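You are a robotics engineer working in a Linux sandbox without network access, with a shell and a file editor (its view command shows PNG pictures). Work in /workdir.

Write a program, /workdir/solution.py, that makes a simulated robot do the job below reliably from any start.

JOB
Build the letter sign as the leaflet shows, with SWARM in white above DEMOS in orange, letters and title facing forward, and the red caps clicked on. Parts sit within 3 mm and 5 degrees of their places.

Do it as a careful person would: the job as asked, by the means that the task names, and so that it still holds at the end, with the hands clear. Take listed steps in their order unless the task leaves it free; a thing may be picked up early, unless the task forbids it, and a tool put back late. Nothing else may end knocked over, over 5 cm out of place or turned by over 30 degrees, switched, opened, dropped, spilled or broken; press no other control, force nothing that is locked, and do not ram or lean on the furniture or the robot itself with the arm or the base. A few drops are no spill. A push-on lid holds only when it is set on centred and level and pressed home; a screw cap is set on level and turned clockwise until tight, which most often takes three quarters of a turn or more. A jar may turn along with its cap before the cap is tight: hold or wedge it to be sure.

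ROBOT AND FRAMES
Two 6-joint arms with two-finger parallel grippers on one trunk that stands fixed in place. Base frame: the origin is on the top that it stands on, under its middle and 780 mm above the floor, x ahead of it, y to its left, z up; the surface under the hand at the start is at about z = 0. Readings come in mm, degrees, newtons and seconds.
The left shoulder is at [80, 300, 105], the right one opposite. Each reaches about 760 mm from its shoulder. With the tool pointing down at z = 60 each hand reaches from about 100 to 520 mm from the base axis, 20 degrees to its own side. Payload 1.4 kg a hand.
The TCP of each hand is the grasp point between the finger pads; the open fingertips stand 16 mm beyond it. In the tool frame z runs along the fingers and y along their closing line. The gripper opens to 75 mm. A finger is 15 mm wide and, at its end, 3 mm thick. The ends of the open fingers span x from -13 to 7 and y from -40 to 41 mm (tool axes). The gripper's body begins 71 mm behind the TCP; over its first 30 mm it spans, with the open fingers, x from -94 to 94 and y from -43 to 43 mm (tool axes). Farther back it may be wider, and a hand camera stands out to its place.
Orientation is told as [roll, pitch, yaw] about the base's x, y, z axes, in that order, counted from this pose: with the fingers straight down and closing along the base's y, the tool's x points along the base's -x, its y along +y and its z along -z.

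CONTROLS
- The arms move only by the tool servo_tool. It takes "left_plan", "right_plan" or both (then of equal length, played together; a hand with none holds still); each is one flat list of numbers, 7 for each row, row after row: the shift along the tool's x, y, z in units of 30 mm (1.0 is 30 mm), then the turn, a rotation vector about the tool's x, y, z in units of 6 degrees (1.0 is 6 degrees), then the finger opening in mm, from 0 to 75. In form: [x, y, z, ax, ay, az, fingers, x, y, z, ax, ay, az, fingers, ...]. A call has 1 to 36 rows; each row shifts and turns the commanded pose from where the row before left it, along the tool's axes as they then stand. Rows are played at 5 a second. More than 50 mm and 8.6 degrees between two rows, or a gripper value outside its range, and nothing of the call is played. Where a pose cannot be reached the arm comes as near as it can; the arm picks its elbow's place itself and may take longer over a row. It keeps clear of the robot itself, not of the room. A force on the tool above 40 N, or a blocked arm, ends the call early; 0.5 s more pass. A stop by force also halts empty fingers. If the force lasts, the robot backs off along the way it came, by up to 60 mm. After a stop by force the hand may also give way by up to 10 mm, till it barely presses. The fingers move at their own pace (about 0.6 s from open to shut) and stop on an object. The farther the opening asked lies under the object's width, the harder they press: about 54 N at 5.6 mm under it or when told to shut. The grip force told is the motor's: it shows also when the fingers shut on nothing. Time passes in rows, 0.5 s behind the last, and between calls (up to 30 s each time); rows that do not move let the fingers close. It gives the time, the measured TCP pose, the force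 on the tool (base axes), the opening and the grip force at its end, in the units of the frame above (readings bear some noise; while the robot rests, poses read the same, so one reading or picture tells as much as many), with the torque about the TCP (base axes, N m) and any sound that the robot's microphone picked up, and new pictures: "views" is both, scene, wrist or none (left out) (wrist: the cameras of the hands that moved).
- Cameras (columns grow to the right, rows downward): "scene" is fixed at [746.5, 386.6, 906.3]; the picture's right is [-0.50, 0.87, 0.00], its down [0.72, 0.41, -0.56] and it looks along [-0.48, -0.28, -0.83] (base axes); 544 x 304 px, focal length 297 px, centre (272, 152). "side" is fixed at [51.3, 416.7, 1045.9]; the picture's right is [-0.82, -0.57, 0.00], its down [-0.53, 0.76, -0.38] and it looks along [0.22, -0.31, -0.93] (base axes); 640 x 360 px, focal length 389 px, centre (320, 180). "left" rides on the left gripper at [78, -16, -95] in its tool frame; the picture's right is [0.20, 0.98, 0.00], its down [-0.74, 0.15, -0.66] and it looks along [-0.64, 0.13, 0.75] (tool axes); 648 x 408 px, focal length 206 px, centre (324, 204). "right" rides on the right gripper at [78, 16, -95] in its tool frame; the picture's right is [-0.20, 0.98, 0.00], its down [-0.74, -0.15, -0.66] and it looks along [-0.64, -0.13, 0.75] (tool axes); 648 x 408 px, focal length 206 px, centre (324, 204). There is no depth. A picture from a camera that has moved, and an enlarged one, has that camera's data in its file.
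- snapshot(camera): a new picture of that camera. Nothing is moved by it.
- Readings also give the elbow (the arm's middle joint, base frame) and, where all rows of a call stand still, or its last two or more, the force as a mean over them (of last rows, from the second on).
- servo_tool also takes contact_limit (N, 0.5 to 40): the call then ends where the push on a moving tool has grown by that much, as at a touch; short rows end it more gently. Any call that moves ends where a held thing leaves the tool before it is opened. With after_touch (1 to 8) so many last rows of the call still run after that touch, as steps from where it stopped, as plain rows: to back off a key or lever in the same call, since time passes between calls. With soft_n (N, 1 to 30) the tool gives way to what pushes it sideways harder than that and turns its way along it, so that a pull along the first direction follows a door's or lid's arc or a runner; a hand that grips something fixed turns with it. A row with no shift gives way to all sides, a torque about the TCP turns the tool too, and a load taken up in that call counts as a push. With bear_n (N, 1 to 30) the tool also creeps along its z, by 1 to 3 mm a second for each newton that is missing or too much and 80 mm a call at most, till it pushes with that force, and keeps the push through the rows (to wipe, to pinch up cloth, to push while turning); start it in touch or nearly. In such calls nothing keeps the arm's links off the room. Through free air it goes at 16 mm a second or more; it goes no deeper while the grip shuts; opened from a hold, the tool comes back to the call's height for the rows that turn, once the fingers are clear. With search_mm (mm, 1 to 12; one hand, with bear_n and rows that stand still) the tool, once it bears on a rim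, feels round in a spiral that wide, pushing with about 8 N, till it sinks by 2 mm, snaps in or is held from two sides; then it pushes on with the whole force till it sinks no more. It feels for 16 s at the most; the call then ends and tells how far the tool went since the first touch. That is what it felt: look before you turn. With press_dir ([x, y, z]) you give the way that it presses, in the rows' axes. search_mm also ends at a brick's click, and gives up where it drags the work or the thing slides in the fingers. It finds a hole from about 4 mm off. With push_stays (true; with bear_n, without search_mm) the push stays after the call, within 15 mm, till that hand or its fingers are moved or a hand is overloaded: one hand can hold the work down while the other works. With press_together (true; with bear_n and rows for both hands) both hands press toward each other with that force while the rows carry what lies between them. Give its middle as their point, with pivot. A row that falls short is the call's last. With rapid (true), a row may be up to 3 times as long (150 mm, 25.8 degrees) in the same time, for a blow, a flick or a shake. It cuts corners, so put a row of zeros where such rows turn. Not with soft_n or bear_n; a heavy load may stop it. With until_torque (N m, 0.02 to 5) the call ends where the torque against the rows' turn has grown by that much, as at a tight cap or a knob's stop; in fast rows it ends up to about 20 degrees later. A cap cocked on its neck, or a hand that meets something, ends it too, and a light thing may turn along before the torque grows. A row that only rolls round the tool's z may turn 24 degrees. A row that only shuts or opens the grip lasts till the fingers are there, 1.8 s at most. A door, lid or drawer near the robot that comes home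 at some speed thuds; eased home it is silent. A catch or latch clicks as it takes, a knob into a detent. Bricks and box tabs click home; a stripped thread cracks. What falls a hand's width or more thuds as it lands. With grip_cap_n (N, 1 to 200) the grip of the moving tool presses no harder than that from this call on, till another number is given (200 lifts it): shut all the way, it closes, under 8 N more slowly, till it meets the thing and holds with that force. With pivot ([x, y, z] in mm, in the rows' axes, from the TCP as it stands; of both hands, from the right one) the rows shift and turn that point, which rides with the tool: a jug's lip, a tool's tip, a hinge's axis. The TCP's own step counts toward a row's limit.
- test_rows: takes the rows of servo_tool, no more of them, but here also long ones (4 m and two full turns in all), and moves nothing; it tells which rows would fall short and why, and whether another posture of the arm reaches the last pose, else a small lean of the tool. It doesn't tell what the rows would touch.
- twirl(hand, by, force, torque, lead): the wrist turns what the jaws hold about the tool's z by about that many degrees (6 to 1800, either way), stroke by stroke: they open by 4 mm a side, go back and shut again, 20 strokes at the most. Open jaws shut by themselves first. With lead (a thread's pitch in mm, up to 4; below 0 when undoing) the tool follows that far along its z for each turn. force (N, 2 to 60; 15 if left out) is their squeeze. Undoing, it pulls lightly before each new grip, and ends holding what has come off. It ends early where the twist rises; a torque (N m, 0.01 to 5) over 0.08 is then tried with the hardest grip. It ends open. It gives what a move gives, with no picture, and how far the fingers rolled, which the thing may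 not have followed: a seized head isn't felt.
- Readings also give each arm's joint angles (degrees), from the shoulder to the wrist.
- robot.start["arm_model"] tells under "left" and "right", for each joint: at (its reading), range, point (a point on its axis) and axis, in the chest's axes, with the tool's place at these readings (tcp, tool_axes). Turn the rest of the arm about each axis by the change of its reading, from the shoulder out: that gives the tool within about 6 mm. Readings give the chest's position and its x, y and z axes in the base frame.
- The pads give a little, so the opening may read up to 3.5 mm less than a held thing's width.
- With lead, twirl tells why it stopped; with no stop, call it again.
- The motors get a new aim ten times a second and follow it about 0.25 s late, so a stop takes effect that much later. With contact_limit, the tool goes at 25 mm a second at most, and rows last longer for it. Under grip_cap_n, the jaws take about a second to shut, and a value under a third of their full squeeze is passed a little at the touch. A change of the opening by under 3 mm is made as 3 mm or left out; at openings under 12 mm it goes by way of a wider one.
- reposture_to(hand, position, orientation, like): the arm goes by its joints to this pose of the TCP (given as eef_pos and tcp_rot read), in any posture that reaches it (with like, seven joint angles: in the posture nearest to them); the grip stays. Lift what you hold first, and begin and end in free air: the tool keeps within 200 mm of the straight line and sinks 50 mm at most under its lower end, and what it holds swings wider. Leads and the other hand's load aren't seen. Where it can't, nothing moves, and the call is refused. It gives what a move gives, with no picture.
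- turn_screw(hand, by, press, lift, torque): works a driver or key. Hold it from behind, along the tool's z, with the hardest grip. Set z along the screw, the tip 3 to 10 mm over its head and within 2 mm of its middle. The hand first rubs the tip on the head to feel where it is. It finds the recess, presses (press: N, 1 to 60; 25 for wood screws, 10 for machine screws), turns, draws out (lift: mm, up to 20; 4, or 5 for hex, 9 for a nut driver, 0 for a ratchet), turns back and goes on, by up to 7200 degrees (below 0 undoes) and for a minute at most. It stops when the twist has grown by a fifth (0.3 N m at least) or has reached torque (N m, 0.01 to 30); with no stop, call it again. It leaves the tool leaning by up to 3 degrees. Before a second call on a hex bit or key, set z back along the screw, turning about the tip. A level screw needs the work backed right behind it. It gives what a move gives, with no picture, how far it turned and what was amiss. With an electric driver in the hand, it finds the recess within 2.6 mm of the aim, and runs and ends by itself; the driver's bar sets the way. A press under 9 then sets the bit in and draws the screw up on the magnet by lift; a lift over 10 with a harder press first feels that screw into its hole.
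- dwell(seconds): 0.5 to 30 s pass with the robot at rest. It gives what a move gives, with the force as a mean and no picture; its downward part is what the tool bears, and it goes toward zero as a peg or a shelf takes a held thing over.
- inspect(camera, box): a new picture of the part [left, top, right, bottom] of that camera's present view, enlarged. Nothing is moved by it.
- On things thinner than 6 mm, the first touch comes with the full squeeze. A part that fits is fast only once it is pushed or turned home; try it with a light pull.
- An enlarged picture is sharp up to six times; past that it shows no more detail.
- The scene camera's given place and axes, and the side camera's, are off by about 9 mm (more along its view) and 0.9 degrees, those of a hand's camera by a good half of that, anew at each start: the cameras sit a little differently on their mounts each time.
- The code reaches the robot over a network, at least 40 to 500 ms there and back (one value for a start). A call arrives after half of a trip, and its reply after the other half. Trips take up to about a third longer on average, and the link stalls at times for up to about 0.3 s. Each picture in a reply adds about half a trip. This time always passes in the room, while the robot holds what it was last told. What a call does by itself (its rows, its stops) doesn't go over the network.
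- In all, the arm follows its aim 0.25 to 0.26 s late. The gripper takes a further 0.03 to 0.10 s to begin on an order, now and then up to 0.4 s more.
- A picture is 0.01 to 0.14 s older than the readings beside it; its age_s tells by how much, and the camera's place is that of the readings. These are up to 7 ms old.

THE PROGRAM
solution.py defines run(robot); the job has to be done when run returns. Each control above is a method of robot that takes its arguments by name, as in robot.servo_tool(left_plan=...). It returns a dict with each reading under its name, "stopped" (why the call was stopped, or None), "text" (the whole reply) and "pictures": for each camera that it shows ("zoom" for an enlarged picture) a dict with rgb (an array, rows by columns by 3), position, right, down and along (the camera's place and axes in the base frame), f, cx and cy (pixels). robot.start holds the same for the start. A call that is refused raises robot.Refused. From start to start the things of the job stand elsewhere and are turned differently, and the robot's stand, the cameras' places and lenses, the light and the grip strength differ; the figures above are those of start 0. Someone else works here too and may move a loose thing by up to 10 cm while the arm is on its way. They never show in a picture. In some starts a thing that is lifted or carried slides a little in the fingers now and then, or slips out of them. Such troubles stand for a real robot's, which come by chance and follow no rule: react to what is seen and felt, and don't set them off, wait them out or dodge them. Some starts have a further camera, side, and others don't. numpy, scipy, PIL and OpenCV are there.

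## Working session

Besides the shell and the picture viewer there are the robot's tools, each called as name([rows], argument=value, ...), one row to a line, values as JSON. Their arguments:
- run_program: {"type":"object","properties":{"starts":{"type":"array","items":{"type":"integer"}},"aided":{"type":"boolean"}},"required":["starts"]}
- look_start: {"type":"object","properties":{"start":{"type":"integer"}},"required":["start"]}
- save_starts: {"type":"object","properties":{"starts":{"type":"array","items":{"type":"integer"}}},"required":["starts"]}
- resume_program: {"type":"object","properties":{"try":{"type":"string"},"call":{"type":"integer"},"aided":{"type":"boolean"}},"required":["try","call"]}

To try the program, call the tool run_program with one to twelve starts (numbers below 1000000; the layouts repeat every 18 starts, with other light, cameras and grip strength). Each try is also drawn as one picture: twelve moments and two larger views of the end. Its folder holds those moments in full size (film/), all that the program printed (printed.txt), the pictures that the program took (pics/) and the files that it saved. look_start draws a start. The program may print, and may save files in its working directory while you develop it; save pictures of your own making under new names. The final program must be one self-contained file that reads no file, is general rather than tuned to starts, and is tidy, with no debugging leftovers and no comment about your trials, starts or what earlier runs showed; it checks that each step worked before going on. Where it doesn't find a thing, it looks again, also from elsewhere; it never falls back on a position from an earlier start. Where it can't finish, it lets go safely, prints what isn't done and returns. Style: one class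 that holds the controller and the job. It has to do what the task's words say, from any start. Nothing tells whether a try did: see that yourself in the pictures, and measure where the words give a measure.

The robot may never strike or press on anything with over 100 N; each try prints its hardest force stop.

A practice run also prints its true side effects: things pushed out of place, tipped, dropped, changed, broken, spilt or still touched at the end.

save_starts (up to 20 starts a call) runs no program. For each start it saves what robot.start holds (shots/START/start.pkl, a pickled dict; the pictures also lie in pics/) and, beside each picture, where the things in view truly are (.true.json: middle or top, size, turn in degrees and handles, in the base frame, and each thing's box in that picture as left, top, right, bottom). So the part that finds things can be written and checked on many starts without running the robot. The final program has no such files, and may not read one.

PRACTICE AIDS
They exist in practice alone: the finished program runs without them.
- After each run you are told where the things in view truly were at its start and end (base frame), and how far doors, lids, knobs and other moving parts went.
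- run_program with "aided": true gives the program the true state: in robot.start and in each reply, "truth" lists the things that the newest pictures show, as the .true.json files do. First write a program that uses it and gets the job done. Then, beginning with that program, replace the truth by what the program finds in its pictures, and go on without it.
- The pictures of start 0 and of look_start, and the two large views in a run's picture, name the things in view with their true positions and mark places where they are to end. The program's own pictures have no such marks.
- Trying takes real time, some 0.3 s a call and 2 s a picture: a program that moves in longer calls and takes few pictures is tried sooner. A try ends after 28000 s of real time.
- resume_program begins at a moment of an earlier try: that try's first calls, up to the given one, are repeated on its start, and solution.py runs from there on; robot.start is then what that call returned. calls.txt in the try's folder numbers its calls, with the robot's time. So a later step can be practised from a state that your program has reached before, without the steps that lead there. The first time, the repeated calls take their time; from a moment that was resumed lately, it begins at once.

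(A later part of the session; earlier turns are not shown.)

run_program(starts=[55,57,59,60,61,62,67,72,83])

```text
start 55: the program ran to its end; ended at 1064 s after 687 calls; force stops 0; side effects: none; picture: runs/034_start55/film.png
truly, at the start (base frame, mm): sign base middle [281.0, 182.0, 28.0], turned -90.0 degrees; title block middle [208.0, -53.0, 20.0], turned -162.0 degrees; letter rail middle [394.0, 182.0, 14.0], turned -90.0 degrees; letter rail middle [463.0, 182.0, 14.0], turned -90.0 degrees; square riser middle [457.0, -68.0, 55.0], turned -90.0 degrees; square riser middle [457.0, -143.0, 55.0], turned -90.0 degrees; sign letter s middle [291.0, -97.0, 32.0], turned 65.0 degrees; sign letter w middle [317.0, 512.0, 32.0], turned -90.0 degrees; sign letter a middle [419.0, -91.0, 32.0], turned -89.0 degrees; sign letter r middle [252.0, 427.0, 32.0], turned -90.0 degrees; sign letter m middle [396.0, 503.0, 32.0], turned -124.0 degrees; sign letter d middle [317.0, 427.0, 32.0], turned -90.0 degrees; sign letter e middle [215.0, -149.0, 32.0], turned 33.0 degrees; sign letter m middle [252.0, 512.0, 32.0], turned -90.0 degrees; sign letter o middle [373.0, -139.0, 32.0], turned -113.0 degrees; sign letter s middle [382.0, 427.0, 32.0], turned -90.0 degrees
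truly, at the end (base frame, mm): sign base middle [281.0, 182.0, 28.0], turned -90.0 degrees; title block middle [231.0, 182.0, 26.0], turned -90.0 degrees; letter rail middle [319.0, 181.0, 90.0], turned -90.0 degrees; letter rail middle [263.0, 182.0, 30.0], turned 90.0 degrees; square riser middle [319.0, 21.0, 61.0], turned -90.0 degrees; square riser middle [319.0, 343.0, 61.0], turned 90.0 degrees; sign letter s middle [319.0, 297.0, 116.0], turned -90.0 degrees; sign letter w middle [319.0, 239.0, 116.0], turned -90.0 degrees; sign letter a middle [319.0, 181.0, 116.0], turned -90.0 degrees; sign letter r middle [319.0, 123.0, 116.0], turned -90.0 degrees; sign letter m middle [319.0, 65.0, 116.0], turned 90.0 degrees; sign letter d middle [262.0, 298.0, 56.0], turned -89.0 degrees; sign letter e middle [262.0, 239.0, 56.0], turned -91.0 degrees; sign letter m middle [262.0, 182.0, 56.0], turned 90.0 degrees; sign letter o middle [263.0, 123.0, 56.0], turned -90.0 degrees; sign letter s middle [263.0, 66.0, 56.0], turned -90.0 degrees
The sign is built.

start 57: the program ran to its end; ended at 815 s after 699 calls; force stops 0; side effects: none; picture: runs/034_start57/film.png
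truly, at the start (base frame, mm): sign base middle [281.0, 82.0, 28.0], turned -90.0 degrees; title block middle [214.0, -131.0, 20.0], turned 25.0 degrees; letter rail middle [394.0, 82.0, 14.0], turned -90.0 degrees; letter rail middle [463.0, 82.0, 14.0], turned -90.0 degrees; square riser middle [457.0, -168.0, 55.0], turned -90.0 degrees; square riser middle [457.0, -243.0, 55.0], turned -90.0 degrees; sign letter s middle [254.0, -193.0, 32.0], turned -170.0 degrees; sign letter w middle [317.0, 412.0, 32.0], turned -90.0 degrees; sign letter a middle [340.0, -218.0, 32.0], turned -134.0 degrees; sign letter r middle [252.0, 327.0, 32.0], turned -90.0 degrees; sign letter m middle [382.0, 412.0, 32.0], turned -90.0 degrees; sign letter d middle [317.0, 327.0, 32.0], turned -90.0 degrees; sign letter e middle [252.0, -253.0, 32.0], turned -90.0 degrees; sign letter m middle [217.0, 401.0, 32.0], turned -137.0 degrees; sign letter o middle [401.0, -245.0, 32.0], turned -97.0 degrees; sign letter s middle [382.0, 327.0, 32.0], turned -90.0 degrees
truly, at the end (base frame, mm): sign base middle [281.0, 82.0, 28.0], turned -90.0 degrees; title block middle [231.0, 82.0, 26.0], turned -90.0 degrees; letter rail middle [319.0, 82.0, 90.0], turned -90.0 degrees; letter rail middle [262.0, 82.0, 30.0], turned -90.0 degrees; square riser middle [319.0, 243.0, 61.0], turned -90.0 degrees; square riser middle [319.0, -79.0, 61.0], turned 0.0 degrees; sign letter s middle [319.0, 198.0, 116.0], turned -90.0 degrees; sign letter w middle [318.0, 140.0, 116.0], turned -90.0 degrees; sign letter a middle [319.0, 82.0, 116.0], turned -90.0 degrees; sign letter r middle [319.0, 25.0, 116.0], turned -90.0 degrees; sign letter m middle [319.0, -34.0, 116.0], turned 90.0 degrees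; sign letter d middle [263.0, 198.0, 56.0], turned -89.0 degrees; sign letter e middle [262.0, 140.0, 56.0], turned -90.0 degrees; sign letter m middle [263.0, 83.0, 56.0], turned 90.0 degrees; sign letter o middle [262.0, 24.0, 56.0], turned -90.0 degrees; sign letter s middle [262.0, -34.0, 56.0], turned -90.0 degrees
The sign is built.

start 59: the program ran to its end; ended at 1018 s after 839 calls; force stops 0; side effects: none; picture: runs/034_start59/film.png
truly, at the start (base frame, mm): sign base middle [221.0, 152.0, 28.0], turned -97.0 degrees; title block middle [190.0, -133.0, 20.0], turned -27.0 degrees; letter rail middle [339.0, 131.0, 14.0], turned -90.0 degrees; letter rail middle [408.0, 131.0, 14.0], turned -90.0 degrees; square riser middle [401.0, -119.0, 55.0], turned -90.0 degrees; square riser middle [400.0, -194.0, 55.0], turned -90.0 degrees; sign letter s middle [335.0, -176.0, 32.0], turned -99.0 degrees; sign letter w middle [265.0, 462.0, 32.0], turned -90.0 degrees; sign letter a middle [321.0, -89.0, 32.0], turned -23.0 degrees; sign letter r middle [199.0, 377.0, 32.0], turned -90.0 degrees; sign letter m middle [330.0, 462.0, 32.0], turned -90.0 degrees; sign letter d middle [146.0, 413.0, 30.0], turned -123.0 degrees; sign letter e middle [196.0, -76.0, 32.0], turned 9.0 degrees; sign letter m middle [278.0, 391.0, 32.0], turned -98.0 degrees; sign letter o middle [260.0, -198.0, 32.0], turned -90.0 degrees; sign letter s middle [352.0, 348.0, 32.0], turned -29.0 degrees
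truly, at the end (base frame, mm): sign base middle [222.0, 152.0, 28.0], turned -97.0 degrees; title block middle [172.0, 159.0, 26.0], turned -97.0 degrees; letter rail middle [259.0, 148.0, 90.0], turned -97.0 degrees; letter rail middle [203.0, 154.0, 30.0], turned -97.0 degrees; square riser middle [239.0, -12.0, 61.0], turned -97.0 degrees; square riser middle [279.0, 307.0, 61.0], turned -97.0 degrees; sign letter s middle [273.0, 262.0, 116.0], turned -97.0 degrees; sign letter w middle [266.0, 205.0, 116.0], turned 83.0 degrees; sign letter a middle [259.0, 148.0, 116.0], turned -97.0 degrees; sign letter r middle [252.0, 90.0, 116.0], turned -97.0 degrees; sign letter m middle [245.0, 33.0, 116.0], turned 83.0 degrees; sign letter d middle [218.0, 269.0, 56.0], turned -97.0 degrees; sign letter e middle [210.0, 211.0, 56.0], turned -97.0 degrees; sign letter m middle [204.0, 154.0, 56.0], turned 83.0 degrees; sign letter o middle [196.0, 96.0, 56.0], turned -97.0 degrees; sign letter s middle [189.0, 39.0, 56.0], turned -97.0 degrees
the upper left cap does not go in
the upper left cap does not go in
The sign is built.

start 60: the program ran to its end; ended at 817 s after 733 calls; force stops 0; side effects: none; picture: runs/034_start60/film.png
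truly, at the start (base frame, mm): sign base middle [226.0, 9.0, 27.0], turned 95.0 degrees; title block middle [217.0, -259.0, 20.0], turned -16.0 degrees; letter rail middle [394.0, -18.0, 14.0], turned -90.0 degrees; letter rail middle [463.0, -18.0, 14.0], turned -90.0 degrees; square riser middle [457.0, -268.0, 55.0], turned -90.0 degrees; square riser middle [457.0, -343.0, 55.0], turned -90.0 degrees; sign letter s middle [312.0, -263.0, 32.0], turned -90.0 degrees; sign letter w middle [334.0, 306.0, 32.0], turned 75.0 degrees; sign letter a middle [371.0, -307.0, 32.0], turned -169.0 degrees; sign letter r middle [236.0, 252.0, 32.0], turned -28.0 degrees; sign letter m middle [382.0, 312.0, 32.0], turned -90.0 degrees; sign letter d middle [298.0, 231.0, 32.0], turned -86.0 degrees; sign letter e middle [203.0, -334.0, 30.0], turned -44.0 degrees; sign letter m middle [228.0, 315.0, 32.0], turned 77.0 degrees; sign letter o middle [284.0, -349.0, 32.0], turned -159.0 degrees; sign letter s middle [367.0, 211.0, 32.0], turned -34.0 degrees
truly, at the end (base frame, mm): sign base middle [225.0, 9.0, 27.0], turned 95.0 degrees; title block middle [275.0, 14.0, 27.0], turned 95.0 degrees; letter rail middle [184.0, 6.0, 87.0], turned -85.0 degrees; letter rail middle [243.0, 10.0, 30.0], turned -85.0 degrees; square riser middle [200.0, -155.0, 58.0], turned 95.0 degrees; square riser middle [171.0, 166.0, 57.0], turned 5.0 degrees; sign letter s middle [192.0, -110.0, 113.0], turned 95.0 degrees; sign letter w middle [187.0, -52.0, 113.0], turned 95.0 degrees; sign letter a middle [183.0, 5.0, 112.0], turned -85.0 degrees; sign letter r middle [178.0, 63.0, 112.0], turned 95.0 degrees; sign letter m middle [173.0, 121.0, 112.0], turned -85.0 degrees; sign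 letter d middle [252.0, -105.0, 56.0], turned 95.0 degrees; sign letter e middle [247.0, -48.0, 56.0], turned 95.0 degrees; sign letter m middle [242.0, 11.0, 55.0], turned -85.0 degrees; sign letter o middle [237.0, 68.0, 55.0], turned -85.0 degrees; sign letter s middle [232.0, 126.0, 55.0], turned 95.0 degrees
The sign is built.

start 61: the program ran to its end; ended at 872 s after 716 calls; force stops 0; side effects: none; picture: runs/034_start61/film.png
truly, at the start (base frame, mm): sign base middle [281.0, 82.0, 28.0], turned -90.0 degrees; title block middle [440.0, -204.0, 20.0], turned 7.0 degrees; letter rail middle [394.0, 82.0, 14.0], turned -90.0 degrees; letter rail middle [463.0, 82.0, 14.0], turned -90.0 degrees; square riser middle [457.0, -168.0, 55.0], turned -90.0 degrees; square riser middle [457.0, -243.0, 55.0], turned -90.0 degrees; sign letter s middle [367.0, -159.0, 32.0], turned -163.0 degrees; sign letter w middle [317.0, 412.0, 32.0], turned -90.0 degrees; sign letter a middle [309.0, -237.0, 32.0], turned 145.0 degrees; sign letter r middle [253.0, 313.0, 32.0], turned 32.0 degrees; sign letter m middle [375.0, 393.0, 32.0], turned -68.0 degrees; sign letter d middle [317.0, 327.0, 32.0], turned -90.0 degrees; sign letter e middle [232.0, -242.0, 32.0], turned 116.0 degrees; sign letter m middle [226.0, 377.0, 32.0], turned 35.0 degrees; sign letter o middle [390.0, -254.0, 32.0], turned 167.0 degrees; sign letter s middle [382.0, 327.0, 32.0], turned -90.0 degrees
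truly, at the end (base frame, mm): sign base middle [281.0, 82.0, 28.0], turned -90.0 degrees; title block middle [231.0, 82.0, 26.0], turned -90.0 degrees; letter rail middle [319.0, 81.0, 90.0], turned -90.0 degrees; letter rail middle [263.0, 82.0, 30.0], turned 90.0 degrees; square riser middle [319.0, 243.0, 61.0], turned 90.0 degrees; square riser middle [319.0, -79.0, 61.0], turned -90.0 degrees; sign letter s middle [319.0, 197.0, 116.0], turned -90.0 degrees; sign letter w middle [319.0, 139.0, 116.0], turned -90.0 degrees; sign letter a middle [320.0, 81.0, 116.0], turned -91.0 degrees; sign letter r middle [319.0, 23.0, 116.0], turned -90.0 degrees; sign letter m middle [319.0, -35.0, 116.0], turned -90.0 degrees; sign letter d middle [262.0, 198.0, 56.0], turned -90.0 degrees; sign letter m middle [263.0, 82.0, 56.0], turned -90.0 degrees; sign letter o middle [262.0, 24.0, 56.0], turned -90.0 degrees; sign letter s middle [262.0, -34.0, 56.0], turned -90.0 degrees; locking cap middle [263.0, -79.0, 48.0], turned 66.0 degrees
the fingers met something beside the rail
The sign is built.

start 62: the program ran to its end; ended at 1265 s after 798 calls; force stops 0; side effects: none; picture: runs/034_start62/film.png
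truly, at the start (base frame, mm): sign base middle [275.0, -12.0, 28.0], turned -90.0 degrees; title block middle [386.0, -345.0, 20.0], turned -118.0 degrees; letter rail middle [388.0, -13.0, 14.0], turned -90.0 degrees; letter rail middle [457.0, -13.0, 14.0], turned -90.0 degrees; square riser middle [448.0, -263.0, 55.0], turned -90.0 degrees; square riser middle [448.0, -338.0, 55.0], turned -90.0 degrees; sign letter s middle [307.0, -225.0, 32.0], turned -4.0 degrees; sign letter w middle [286.0, 301.0, 32.0], turned 10.0 degrees; sign letter a middle [456.0, -220.0, 32.0], turned 172.0 degrees; sign letter r middle [248.0, 233.0, 32.0], turned -90.0 degrees; sign letter m middle [393.0, 304.0, 32.0], turned 138.0 degrees; sign letter d middle [313.0, 233.0, 32.0], turned -90.0 degrees; sign letter e middle [260.0, -338.0, 32.0], turned 111.0 degrees; sign letter m middle [227.0, 316.0, 32.0], turned 108.0 degrees; sign letter o middle [289.0, -282.0, 32.0], turned 174.0 degrees; sign letter s middle [378.0, 232.0, 32.0], turned -90.0 degrees
truly, at the end (base frame, mm): sign base middle [275.0, -12.0, 28.0], turned -90.0 degrees; title block middle [225.0, -11.0, 26.0], turned -91.0 degrees; letter rail middle [313.0, -12.0, 90.0], turned -90.0 degrees; letter rail middle [257.0, -11.0, 30.0], turned -91.0 degrees; square riser middle [312.0, -173.0, 61.0], turned -90.0 degrees; square riser middle [314.0, 149.0, 61.0], turned 180.0 degrees; sign letter s middle [313.0, 105.0, 116.0], turned -90.0 degrees; sign letter w middle [313.0, 47.0, 116.0], turned -90.0 degrees; sign letter a middle [313.0, -12.0, 116.0], turned -91.0 degrees; sign letter r middle [313.0, -69.0, 116.0], turned -90.0 degrees; sign letter m middle [312.0, -127.0, 116.0], turned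 90.0 degrees; sign letter d middle [257.0, 105.0, 56.0], turned -90.0 degrees; sign letter e middle [257.0, 47.0, 56.0], turned -90.0 degrees; sign letter m middle [257.0, -10.0, 56.0], turned 90.0 degrees; sign letter o middle [256.0, -69.0, 56.0], turned -90.0 degrees; sign letter s middle [255.0, -126.0, 56.0], turned -91.0 degrees
the cap is not where it was
the upper right cap does not go in
The sign is built.

start 67: the program ran to its end; ended at 1069 s after 786 calls; force stops 0; side effects: none; picture: runs/034_start67/film.png
truly, at the start (base frame, mm): sign base middle [281.0, -18.0, 28.0], turned -90.0 degrees; title block middle [314.0, -245.0, 20.0], turned -130.0 degrees; letter rail middle [394.0, -18.0, 14.0], turned -90.0 degrees; letter rail middle [463.0, -18.0, 14.0], turned -90.0 degrees; square riser middle [457.0, -268.0, 55.0], turned -90.0 degrees; square riser middle [457.0, -343.0, 55.0], turned -90.0 degrees; sign letter s middle [316.0, -317.0, 32.0], turned 93.0 degrees; sign letter w middle [464.0, 202.0, 32.0], turned 74.0 degrees; sign letter a middle [382.0, -268.0, 32.0], turned -90.0 degrees; sign letter r middle [215.0, 222.0, 32.0], turned 114.0 degrees; sign letter m middle [382.0, 312.0, 32.0], turned -90.0 degrees; sign letter d middle [317.0, 227.0, 32.0], turned -90.0 degrees; sign letter e middle [377.0, -350.0, 32.0], turned 122.0 degrees; sign letter m middle [292.0, 306.0, 32.0], turned -93.0 degrees; sign letter o middle [168.0, -266.0, 12.0], turned 98.0 degrees; sign letter s middle [380.0, 245.0, 32.0], turned 6.0 degrees
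truly, at the end (base frame, mm): sign base middle [281.0, -18.0, 28.0], turned -90.0 degrees; title block middle [231.0, -18.0, 26.0], turned -90.0 degrees; letter rail middle [319.0, -17.0, 90.0], turned -90.0 degrees; letter rail middle [263.0, -18.0, 30.0], turned -90.0 degrees; square riser middle [319.0, 143.0, 61.0], turned 0.0 degrees; sign letter s middle [318.0, 99.0, 116.0], turned -90.0 degrees; sign letter w middle [319.0, 40.0, 116.0], turned -89.0 degrees; sign letter a middle [319.0, -18.0, 116.0], turned -90.0 degrees; sign letter r middle [320.0, -76.0, 116.0], turned -90.0 degrees; sign letter m middle [320.0, -133.0, 116.0], turned -90.0 degrees; sign letter d middle [263.0, 99.0, 56.0], turned -90.0 degrees; sign letter e middle [263.0, 40.0, 56.0], turned -90.0 degrees; sign letter m middle [263.0, -17.0, 56.0], turned -90.0 degrees; sign letter o middle [263.0, -76.0, 56.0], turned 90.0 degrees; sign letter s middle [263.0, -133.0, 56.0], turned -90.0 degrees; locking cap middle [263.0, -179.0, 48.0], turned -75.0 degrees
the fingers met something beside the white S
The sign is built.

start 72: the program ran to its end; ended at 935 s after 748 calls; force stops 0; side effects: none; picture: runs/034_start72/film.png
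truly, at the start (base frame, mm): sign base middle [281.0, 132.0, 28.0], turned -90.0 degrees; title block middle [247.0, -113.0, 20.0], turned -90.0 degrees; letter rail middle [394.0, 132.0, 14.0], turned -90.0 degrees; letter rail middle [463.0, 132.0, 14.0], turned -90.0 degrees; square riser middle [457.0, -118.0, 55.0], turned -90.0 degrees; square riser middle [457.0, -193.0, 55.0], turned -90.0 degrees; sign letter s middle [168.0, -85.0, 12.0], turned -111.0 degrees; sign letter w middle [317.0, 462.0, 32.0], turned -90.0 degrees; sign letter a middle [407.0, -166.0, 32.0], turned -72.0 degrees; sign letter r middle [230.0, 396.0, 32.0], turned -128.0 degrees; sign letter m middle [382.0, 462.0, 32.0], turned -90.0 degrees; sign letter d middle [297.0, 370.0, 32.0], turned -94.0 degrees; sign letter e middle [214.0, -208.0, 32.0], turned -26.0 degrees; sign letter m middle [251.0, 472.0, 32.0], turned 56.0 degrees; sign letter o middle [322.0, -154.0, 32.0], turned -113.0 degrees; sign letter s middle [408.0, 364.0, 32.0], turned -4.0 degrees
truly, at the end (base frame, mm): sign base middle [281.0, 132.0, 28.0], turned -90.0 degrees; title block middle [231.0, 132.0, 26.0], turned -90.0 degrees; letter rail middle [319.0, 131.0, 90.0], turned -90.0 degrees; letter rail middle [263.0, 132.0, 30.0], turned -90.0 degrees; square riser middle [319.0, -29.0, 61.0], turned 0.0 degrees; square riser middle [319.0, 293.0, 61.0], turned 0.0 degrees; sign letter s middle [319.0, 247.0, 116.0], turned -90.0 degrees; sign letter w middle [319.0, 189.0, 116.0], turned -90.0 degrees; sign letter a middle [319.0, 131.0, 116.0], turned -90.0 degrees; sign letter r middle [319.0, 74.0, 116.0], turned -91.0 degrees; sign letter m middle [319.0, 15.0, 116.0], turned 90.0 degrees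; sign letter d middle [262.0, 247.0, 56.0], turned -90.0 degrees; sign letter e middle [262.0, 190.0, 56.0], turned -90.0 degrees; sign letter m middle [263.0, 132.0, 56.0], turned -90.0 degrees; sign letter o middle [263.0, 73.0, 56.0], turned -90.0 degrees; sign letter s middle [263.0, 16.0, 56.0], turned -90.0 degrees
The sign is built.

start 83: the program ran to its end; ended at 1065 s after 769 calls; force stops 0; side effects: none; picture: runs/034_start83/film.png
truly, at the start (base frame, mm): sign base middle [231.0, 32.0, 28.0], turned -90.0 degrees; title block middle [142.0, -260.0, 7.0], turned 91.0 degrees; letter rail middle [344.0, 32.0, 14.0], turned -90.0 degrees; letter rail middle [413.0, 32.0, 14.0], turned -90.0 degrees; square riser middle [407.0, -218.0, 55.0], turned -90.0 degrees; square riser middle [407.0, -293.0, 55.0], turned -90.0 degrees; sign letter s middle [280.0, -241.0, 32.0], turned -135.0 degrees; sign letter w middle [267.0, 362.0, 32.0], turned -90.0 degrees; sign letter a middle [332.0, -218.0, 32.0], turned -90.0 degrees; sign letter r middle [188.0, 292.0, 32.0], turned -1.0 degrees; sign letter m middle [332.0, 362.0, 32.0], turned -90.0 degrees; sign letter d middle [384.0, 299.0, 32.0], turned -117.0 degrees; sign letter e middle [199.0, -226.0, 32.0], turned -88.0 degrees; sign letter m middle [202.0, 362.0, 32.0], turned -90.0 degrees; sign letter o middle [342.0, -299.0, 32.0], turned -124.0 degrees; sign letter s middle [283.0, 271.0, 32.0], turned -147.0 degrees
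truly, at the end (base frame, mm): sign base middle [231.0, 32.0, 28.0], turned -90.0 degrees; title block middle [181.0, 32.0, 26.0], turned -90.0 degrees; letter rail middle [269.0, 32.0, 90.0], turned -90.0 degrees; letter rail middle [213.0, 32.0, 30.0], turned -90.0 degrees; square riser middle [269.0, 193.0, 61.0], turned -90.0 degrees; square riser middle [269.0, -129.0, 61.0], turned -180.0 degrees; sign letter s middle [269.0, 148.0, 116.0], turned -90.0 degrees; sign letter w middle [269.0, 91.0, 116.0], turned -90.0 degrees; sign letter a middle [270.0, 32.0, 116.0], turned -90.0 degrees; sign letter r middle [269.0, -26.0, 116.0], turned -90.0 degrees; sign letter m middle [269.0, -84.0, 116.0], turned 90.0 degrees; sign letter d middle [212.0, 147.0, 56.0], turned -90.0 degrees; sign letter e middle [213.0, 89.0, 56.0], turned -90.0 degrees; sign letter m middle [213.0, 31.0, 56.0], turned 89.0 degrees; sign letter o middle [212.0, -27.0, 56.0], turned -90.0 degrees; sign letter s middle [213.0, -85.0, 56.0], turned -90.0 degrees
no grasp on the title leads to its seat
no grasp on the title leads to its seat
no grasp on the title leads to its seat
no grasp on the title leads to its seat
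The sign is built.
```

```bash
cd /workdir; for s in 55 57 59 60 61 62 67 72 83; do echo == $s; grep -E "PRINT|HEARD|pressed|BAD|END" runs/034_start$s/log.txt 2>/dev/null | cut -c1-150 || ls runs/034_start$s; done; ls runs/034_start55 | head -20; ls runs/034_start55/film
```

```text
== 55
[292 477s]   HEARD snap
[293 480s]  pressed True [ 0.  -0.1 -1.2]
[323 520s]   HEARD snap
[324 524s]  pressed True [ 0.1  0.3 -0.5]
[352 561s]   HEARD snap
[353 564s]  pressed True [-0.1  0.6  0.1]
[378 602s]   HEARD snap
[379 606s]  pressed True [-0.8  0.7  0.5]
[687 1064s] PRINT The sign is built.
[687 1064s] END cpu 64
== 57
[284 341s]   HEARD snap
[285 344s]  pressed True [-0.1 -0.1  0.1]
[311 373s]   HEARD snap
[312 376s]  pressed True [ 1.5  0.1 -0.4]
[335 402s]   HEARD snap
[336 405s]  pressed True [0.4 0.1 0.2]
[362 440s]   HEARD snap
[363 442s]  pressed True [-0.9 -0.3 -0.1]
[699 815s] PRINT The sign is built.
[699 815s] END cpu 65
== 59
[307 363s]   HEARD snap
[308 366s]  pressed True [-0.2  0.4 -0.4]
[366 451s] PRINT Trying again: the upper left cap does not go in
[401 513s] PRINT Trying again: the upper left cap does not go in
[427 534s]   HEARD snap
[428 537s]  pressed True [ 1.1 -0.7 -2.2]
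[468 577s]   HEARD snap
[469 580s]  pressed True [-0.5 -0.5 -1.2]
[514 650s]   HEARD snap
[515 653s]  pressed True [ 0.6 -0.1 -0.9]
[839 1018s] PRINT The sign is built.
[839 1018s] END cpu 85
== 60
[292 324s]   HEARD snap
[293 327s]  pressed True [-0.4 -0.4 -1. ]
[324 358s]   HEARD snap
[325 360s]  pressed True [-0.4  0.6 -0.4]
[349 385s]   HEARD snap
[350 388s]  pressed True [-0.1 -0.3 -0. ]
[376 412s]   HEARD snap
[377 415s]  pressed True [ 1.4 -1.7 -2.2]
[733 816s] PRINT The sign is built.
[733 816s] END cpu 81
== 61
[259 328s] PRINT Trying again: the fingers met something beside the rail
[310 392s]   HEARD snap
[311 395s]  pressed True [-0.6  0.6 -0.2]
[343 428s]   HEARD snap
[344 431s]  pressed True [ 0.7  0.3 -0.9]
[370 461s]   HEARD snap
[371 464s]  pressed True [ 0.2  0.3 -0.5]
[396 493s]   HEARD snap
[397 496s]  pressed True [-0.2 -0.1 -0.1]
[716 872s] PRINT The sign is built.
[716 872s] END cpu 74
== 62
[283 431s]   HEARD snap
[284 435s]  pressed True [-0.6 -0.1 -0.7]
[309 472s]   HEARD snap
[310 475s]  pressed True [ 0.1 -0.1 -0.1]
[319 487s] PRINT Trying again: the cap is not where it was
[370 565s]   HEARD snap
[371 568s]  pressed True [-0.2 -0.1 -0.7]
[455 749s] PRINT Trying again: the upper right cap does not go in
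[466 767s]   HEARD snap
[467 771s]  pressed True [ 0.2  1.5 -2.2]
[798 1265s] PRINT The sign is built.
[798 1265s] END cpu 95
== 67
[260 320s]   HEARD snap
[261 322s]  pressed True [-0.2  0.  -0.2]
[296 379s]   HEARD snap
[297 382s]  pressed True [ 1.3 -0.7 -3. ]
[347 452s]   HEARD snap
[348 455s]  pressed True [-0.4  0.9 -1.2]
[394 526s]   HEARD snap
[395 529s]  pressed True [-0.  -0.7 -1.6]
[407 542s] PRINT Trying again: the fingers met something beside the white S
[786 1069s] PRINT The sign is built.
[786 1069s] END cpu 114
== 72
[282 358s]   HEARD snap
[283 361s]  pressed True [0.3 0.3 0.2]
[309 391s]   HEARD snap
[310 394s]  pressed True [-0.1  0.9 -1.1]
[345 431s]   HEARD snap
[346 434s]  pressed True [-0.2 -0.9 -0.6]
[376 468s]   HEARD snap
[377 470s]  pressed True [-0.4  0.5 -0.2]
[748 935s] PRINT The sign is built.
[748 935s] END cpu 102
== 83
[120 132s] PRINT Trying again: no grasp on the title leads to its seat
[128 156s] PRINT Trying again: no grasp on the title leads to its seat
[134 173s] PRINT Trying again: no grasp on the title leads to its seat
[156 244s] PRINT Trying again: no grasp on the title leads to its seat
[348 552s]   HEARD snap
[349 555s]  pressed True [ 0.2  0.3 -0.1]
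[375 582s]   HEARD snap
[376 585s]  pressed True [-0.1 -0.1  0.5]
[399 609s]   HEARD snap
[400 612s]  pressed True [0.1 0.1 0.3]
[426 654s]   HEARD snap
[427 657s]  pressed True [-0.5 -0.1 -1.4]
[769 1065s] PRINT The sign is built.
[769 1065s] END cpu 249
calls.txt
film
film.png
log.txt
o020.jpg
o021.jpg
o022.jpg
o023.jpg
o024.jpg
o025.jpg
o026.jpg
o028.jpg
o029.jpg
o030.jpg
o031.jpg
o032.jpg
o034.jpg
o035.jpg
o036.jpg
o037.jpg
00_0s.png
01_38s.png
02_70s.png
03_132s.png
04_196s.png
05_274s.png
06_348s.png
07_481s.png
08_660s.png
09_861s.png
10_954s.png
11_1064s.png
```

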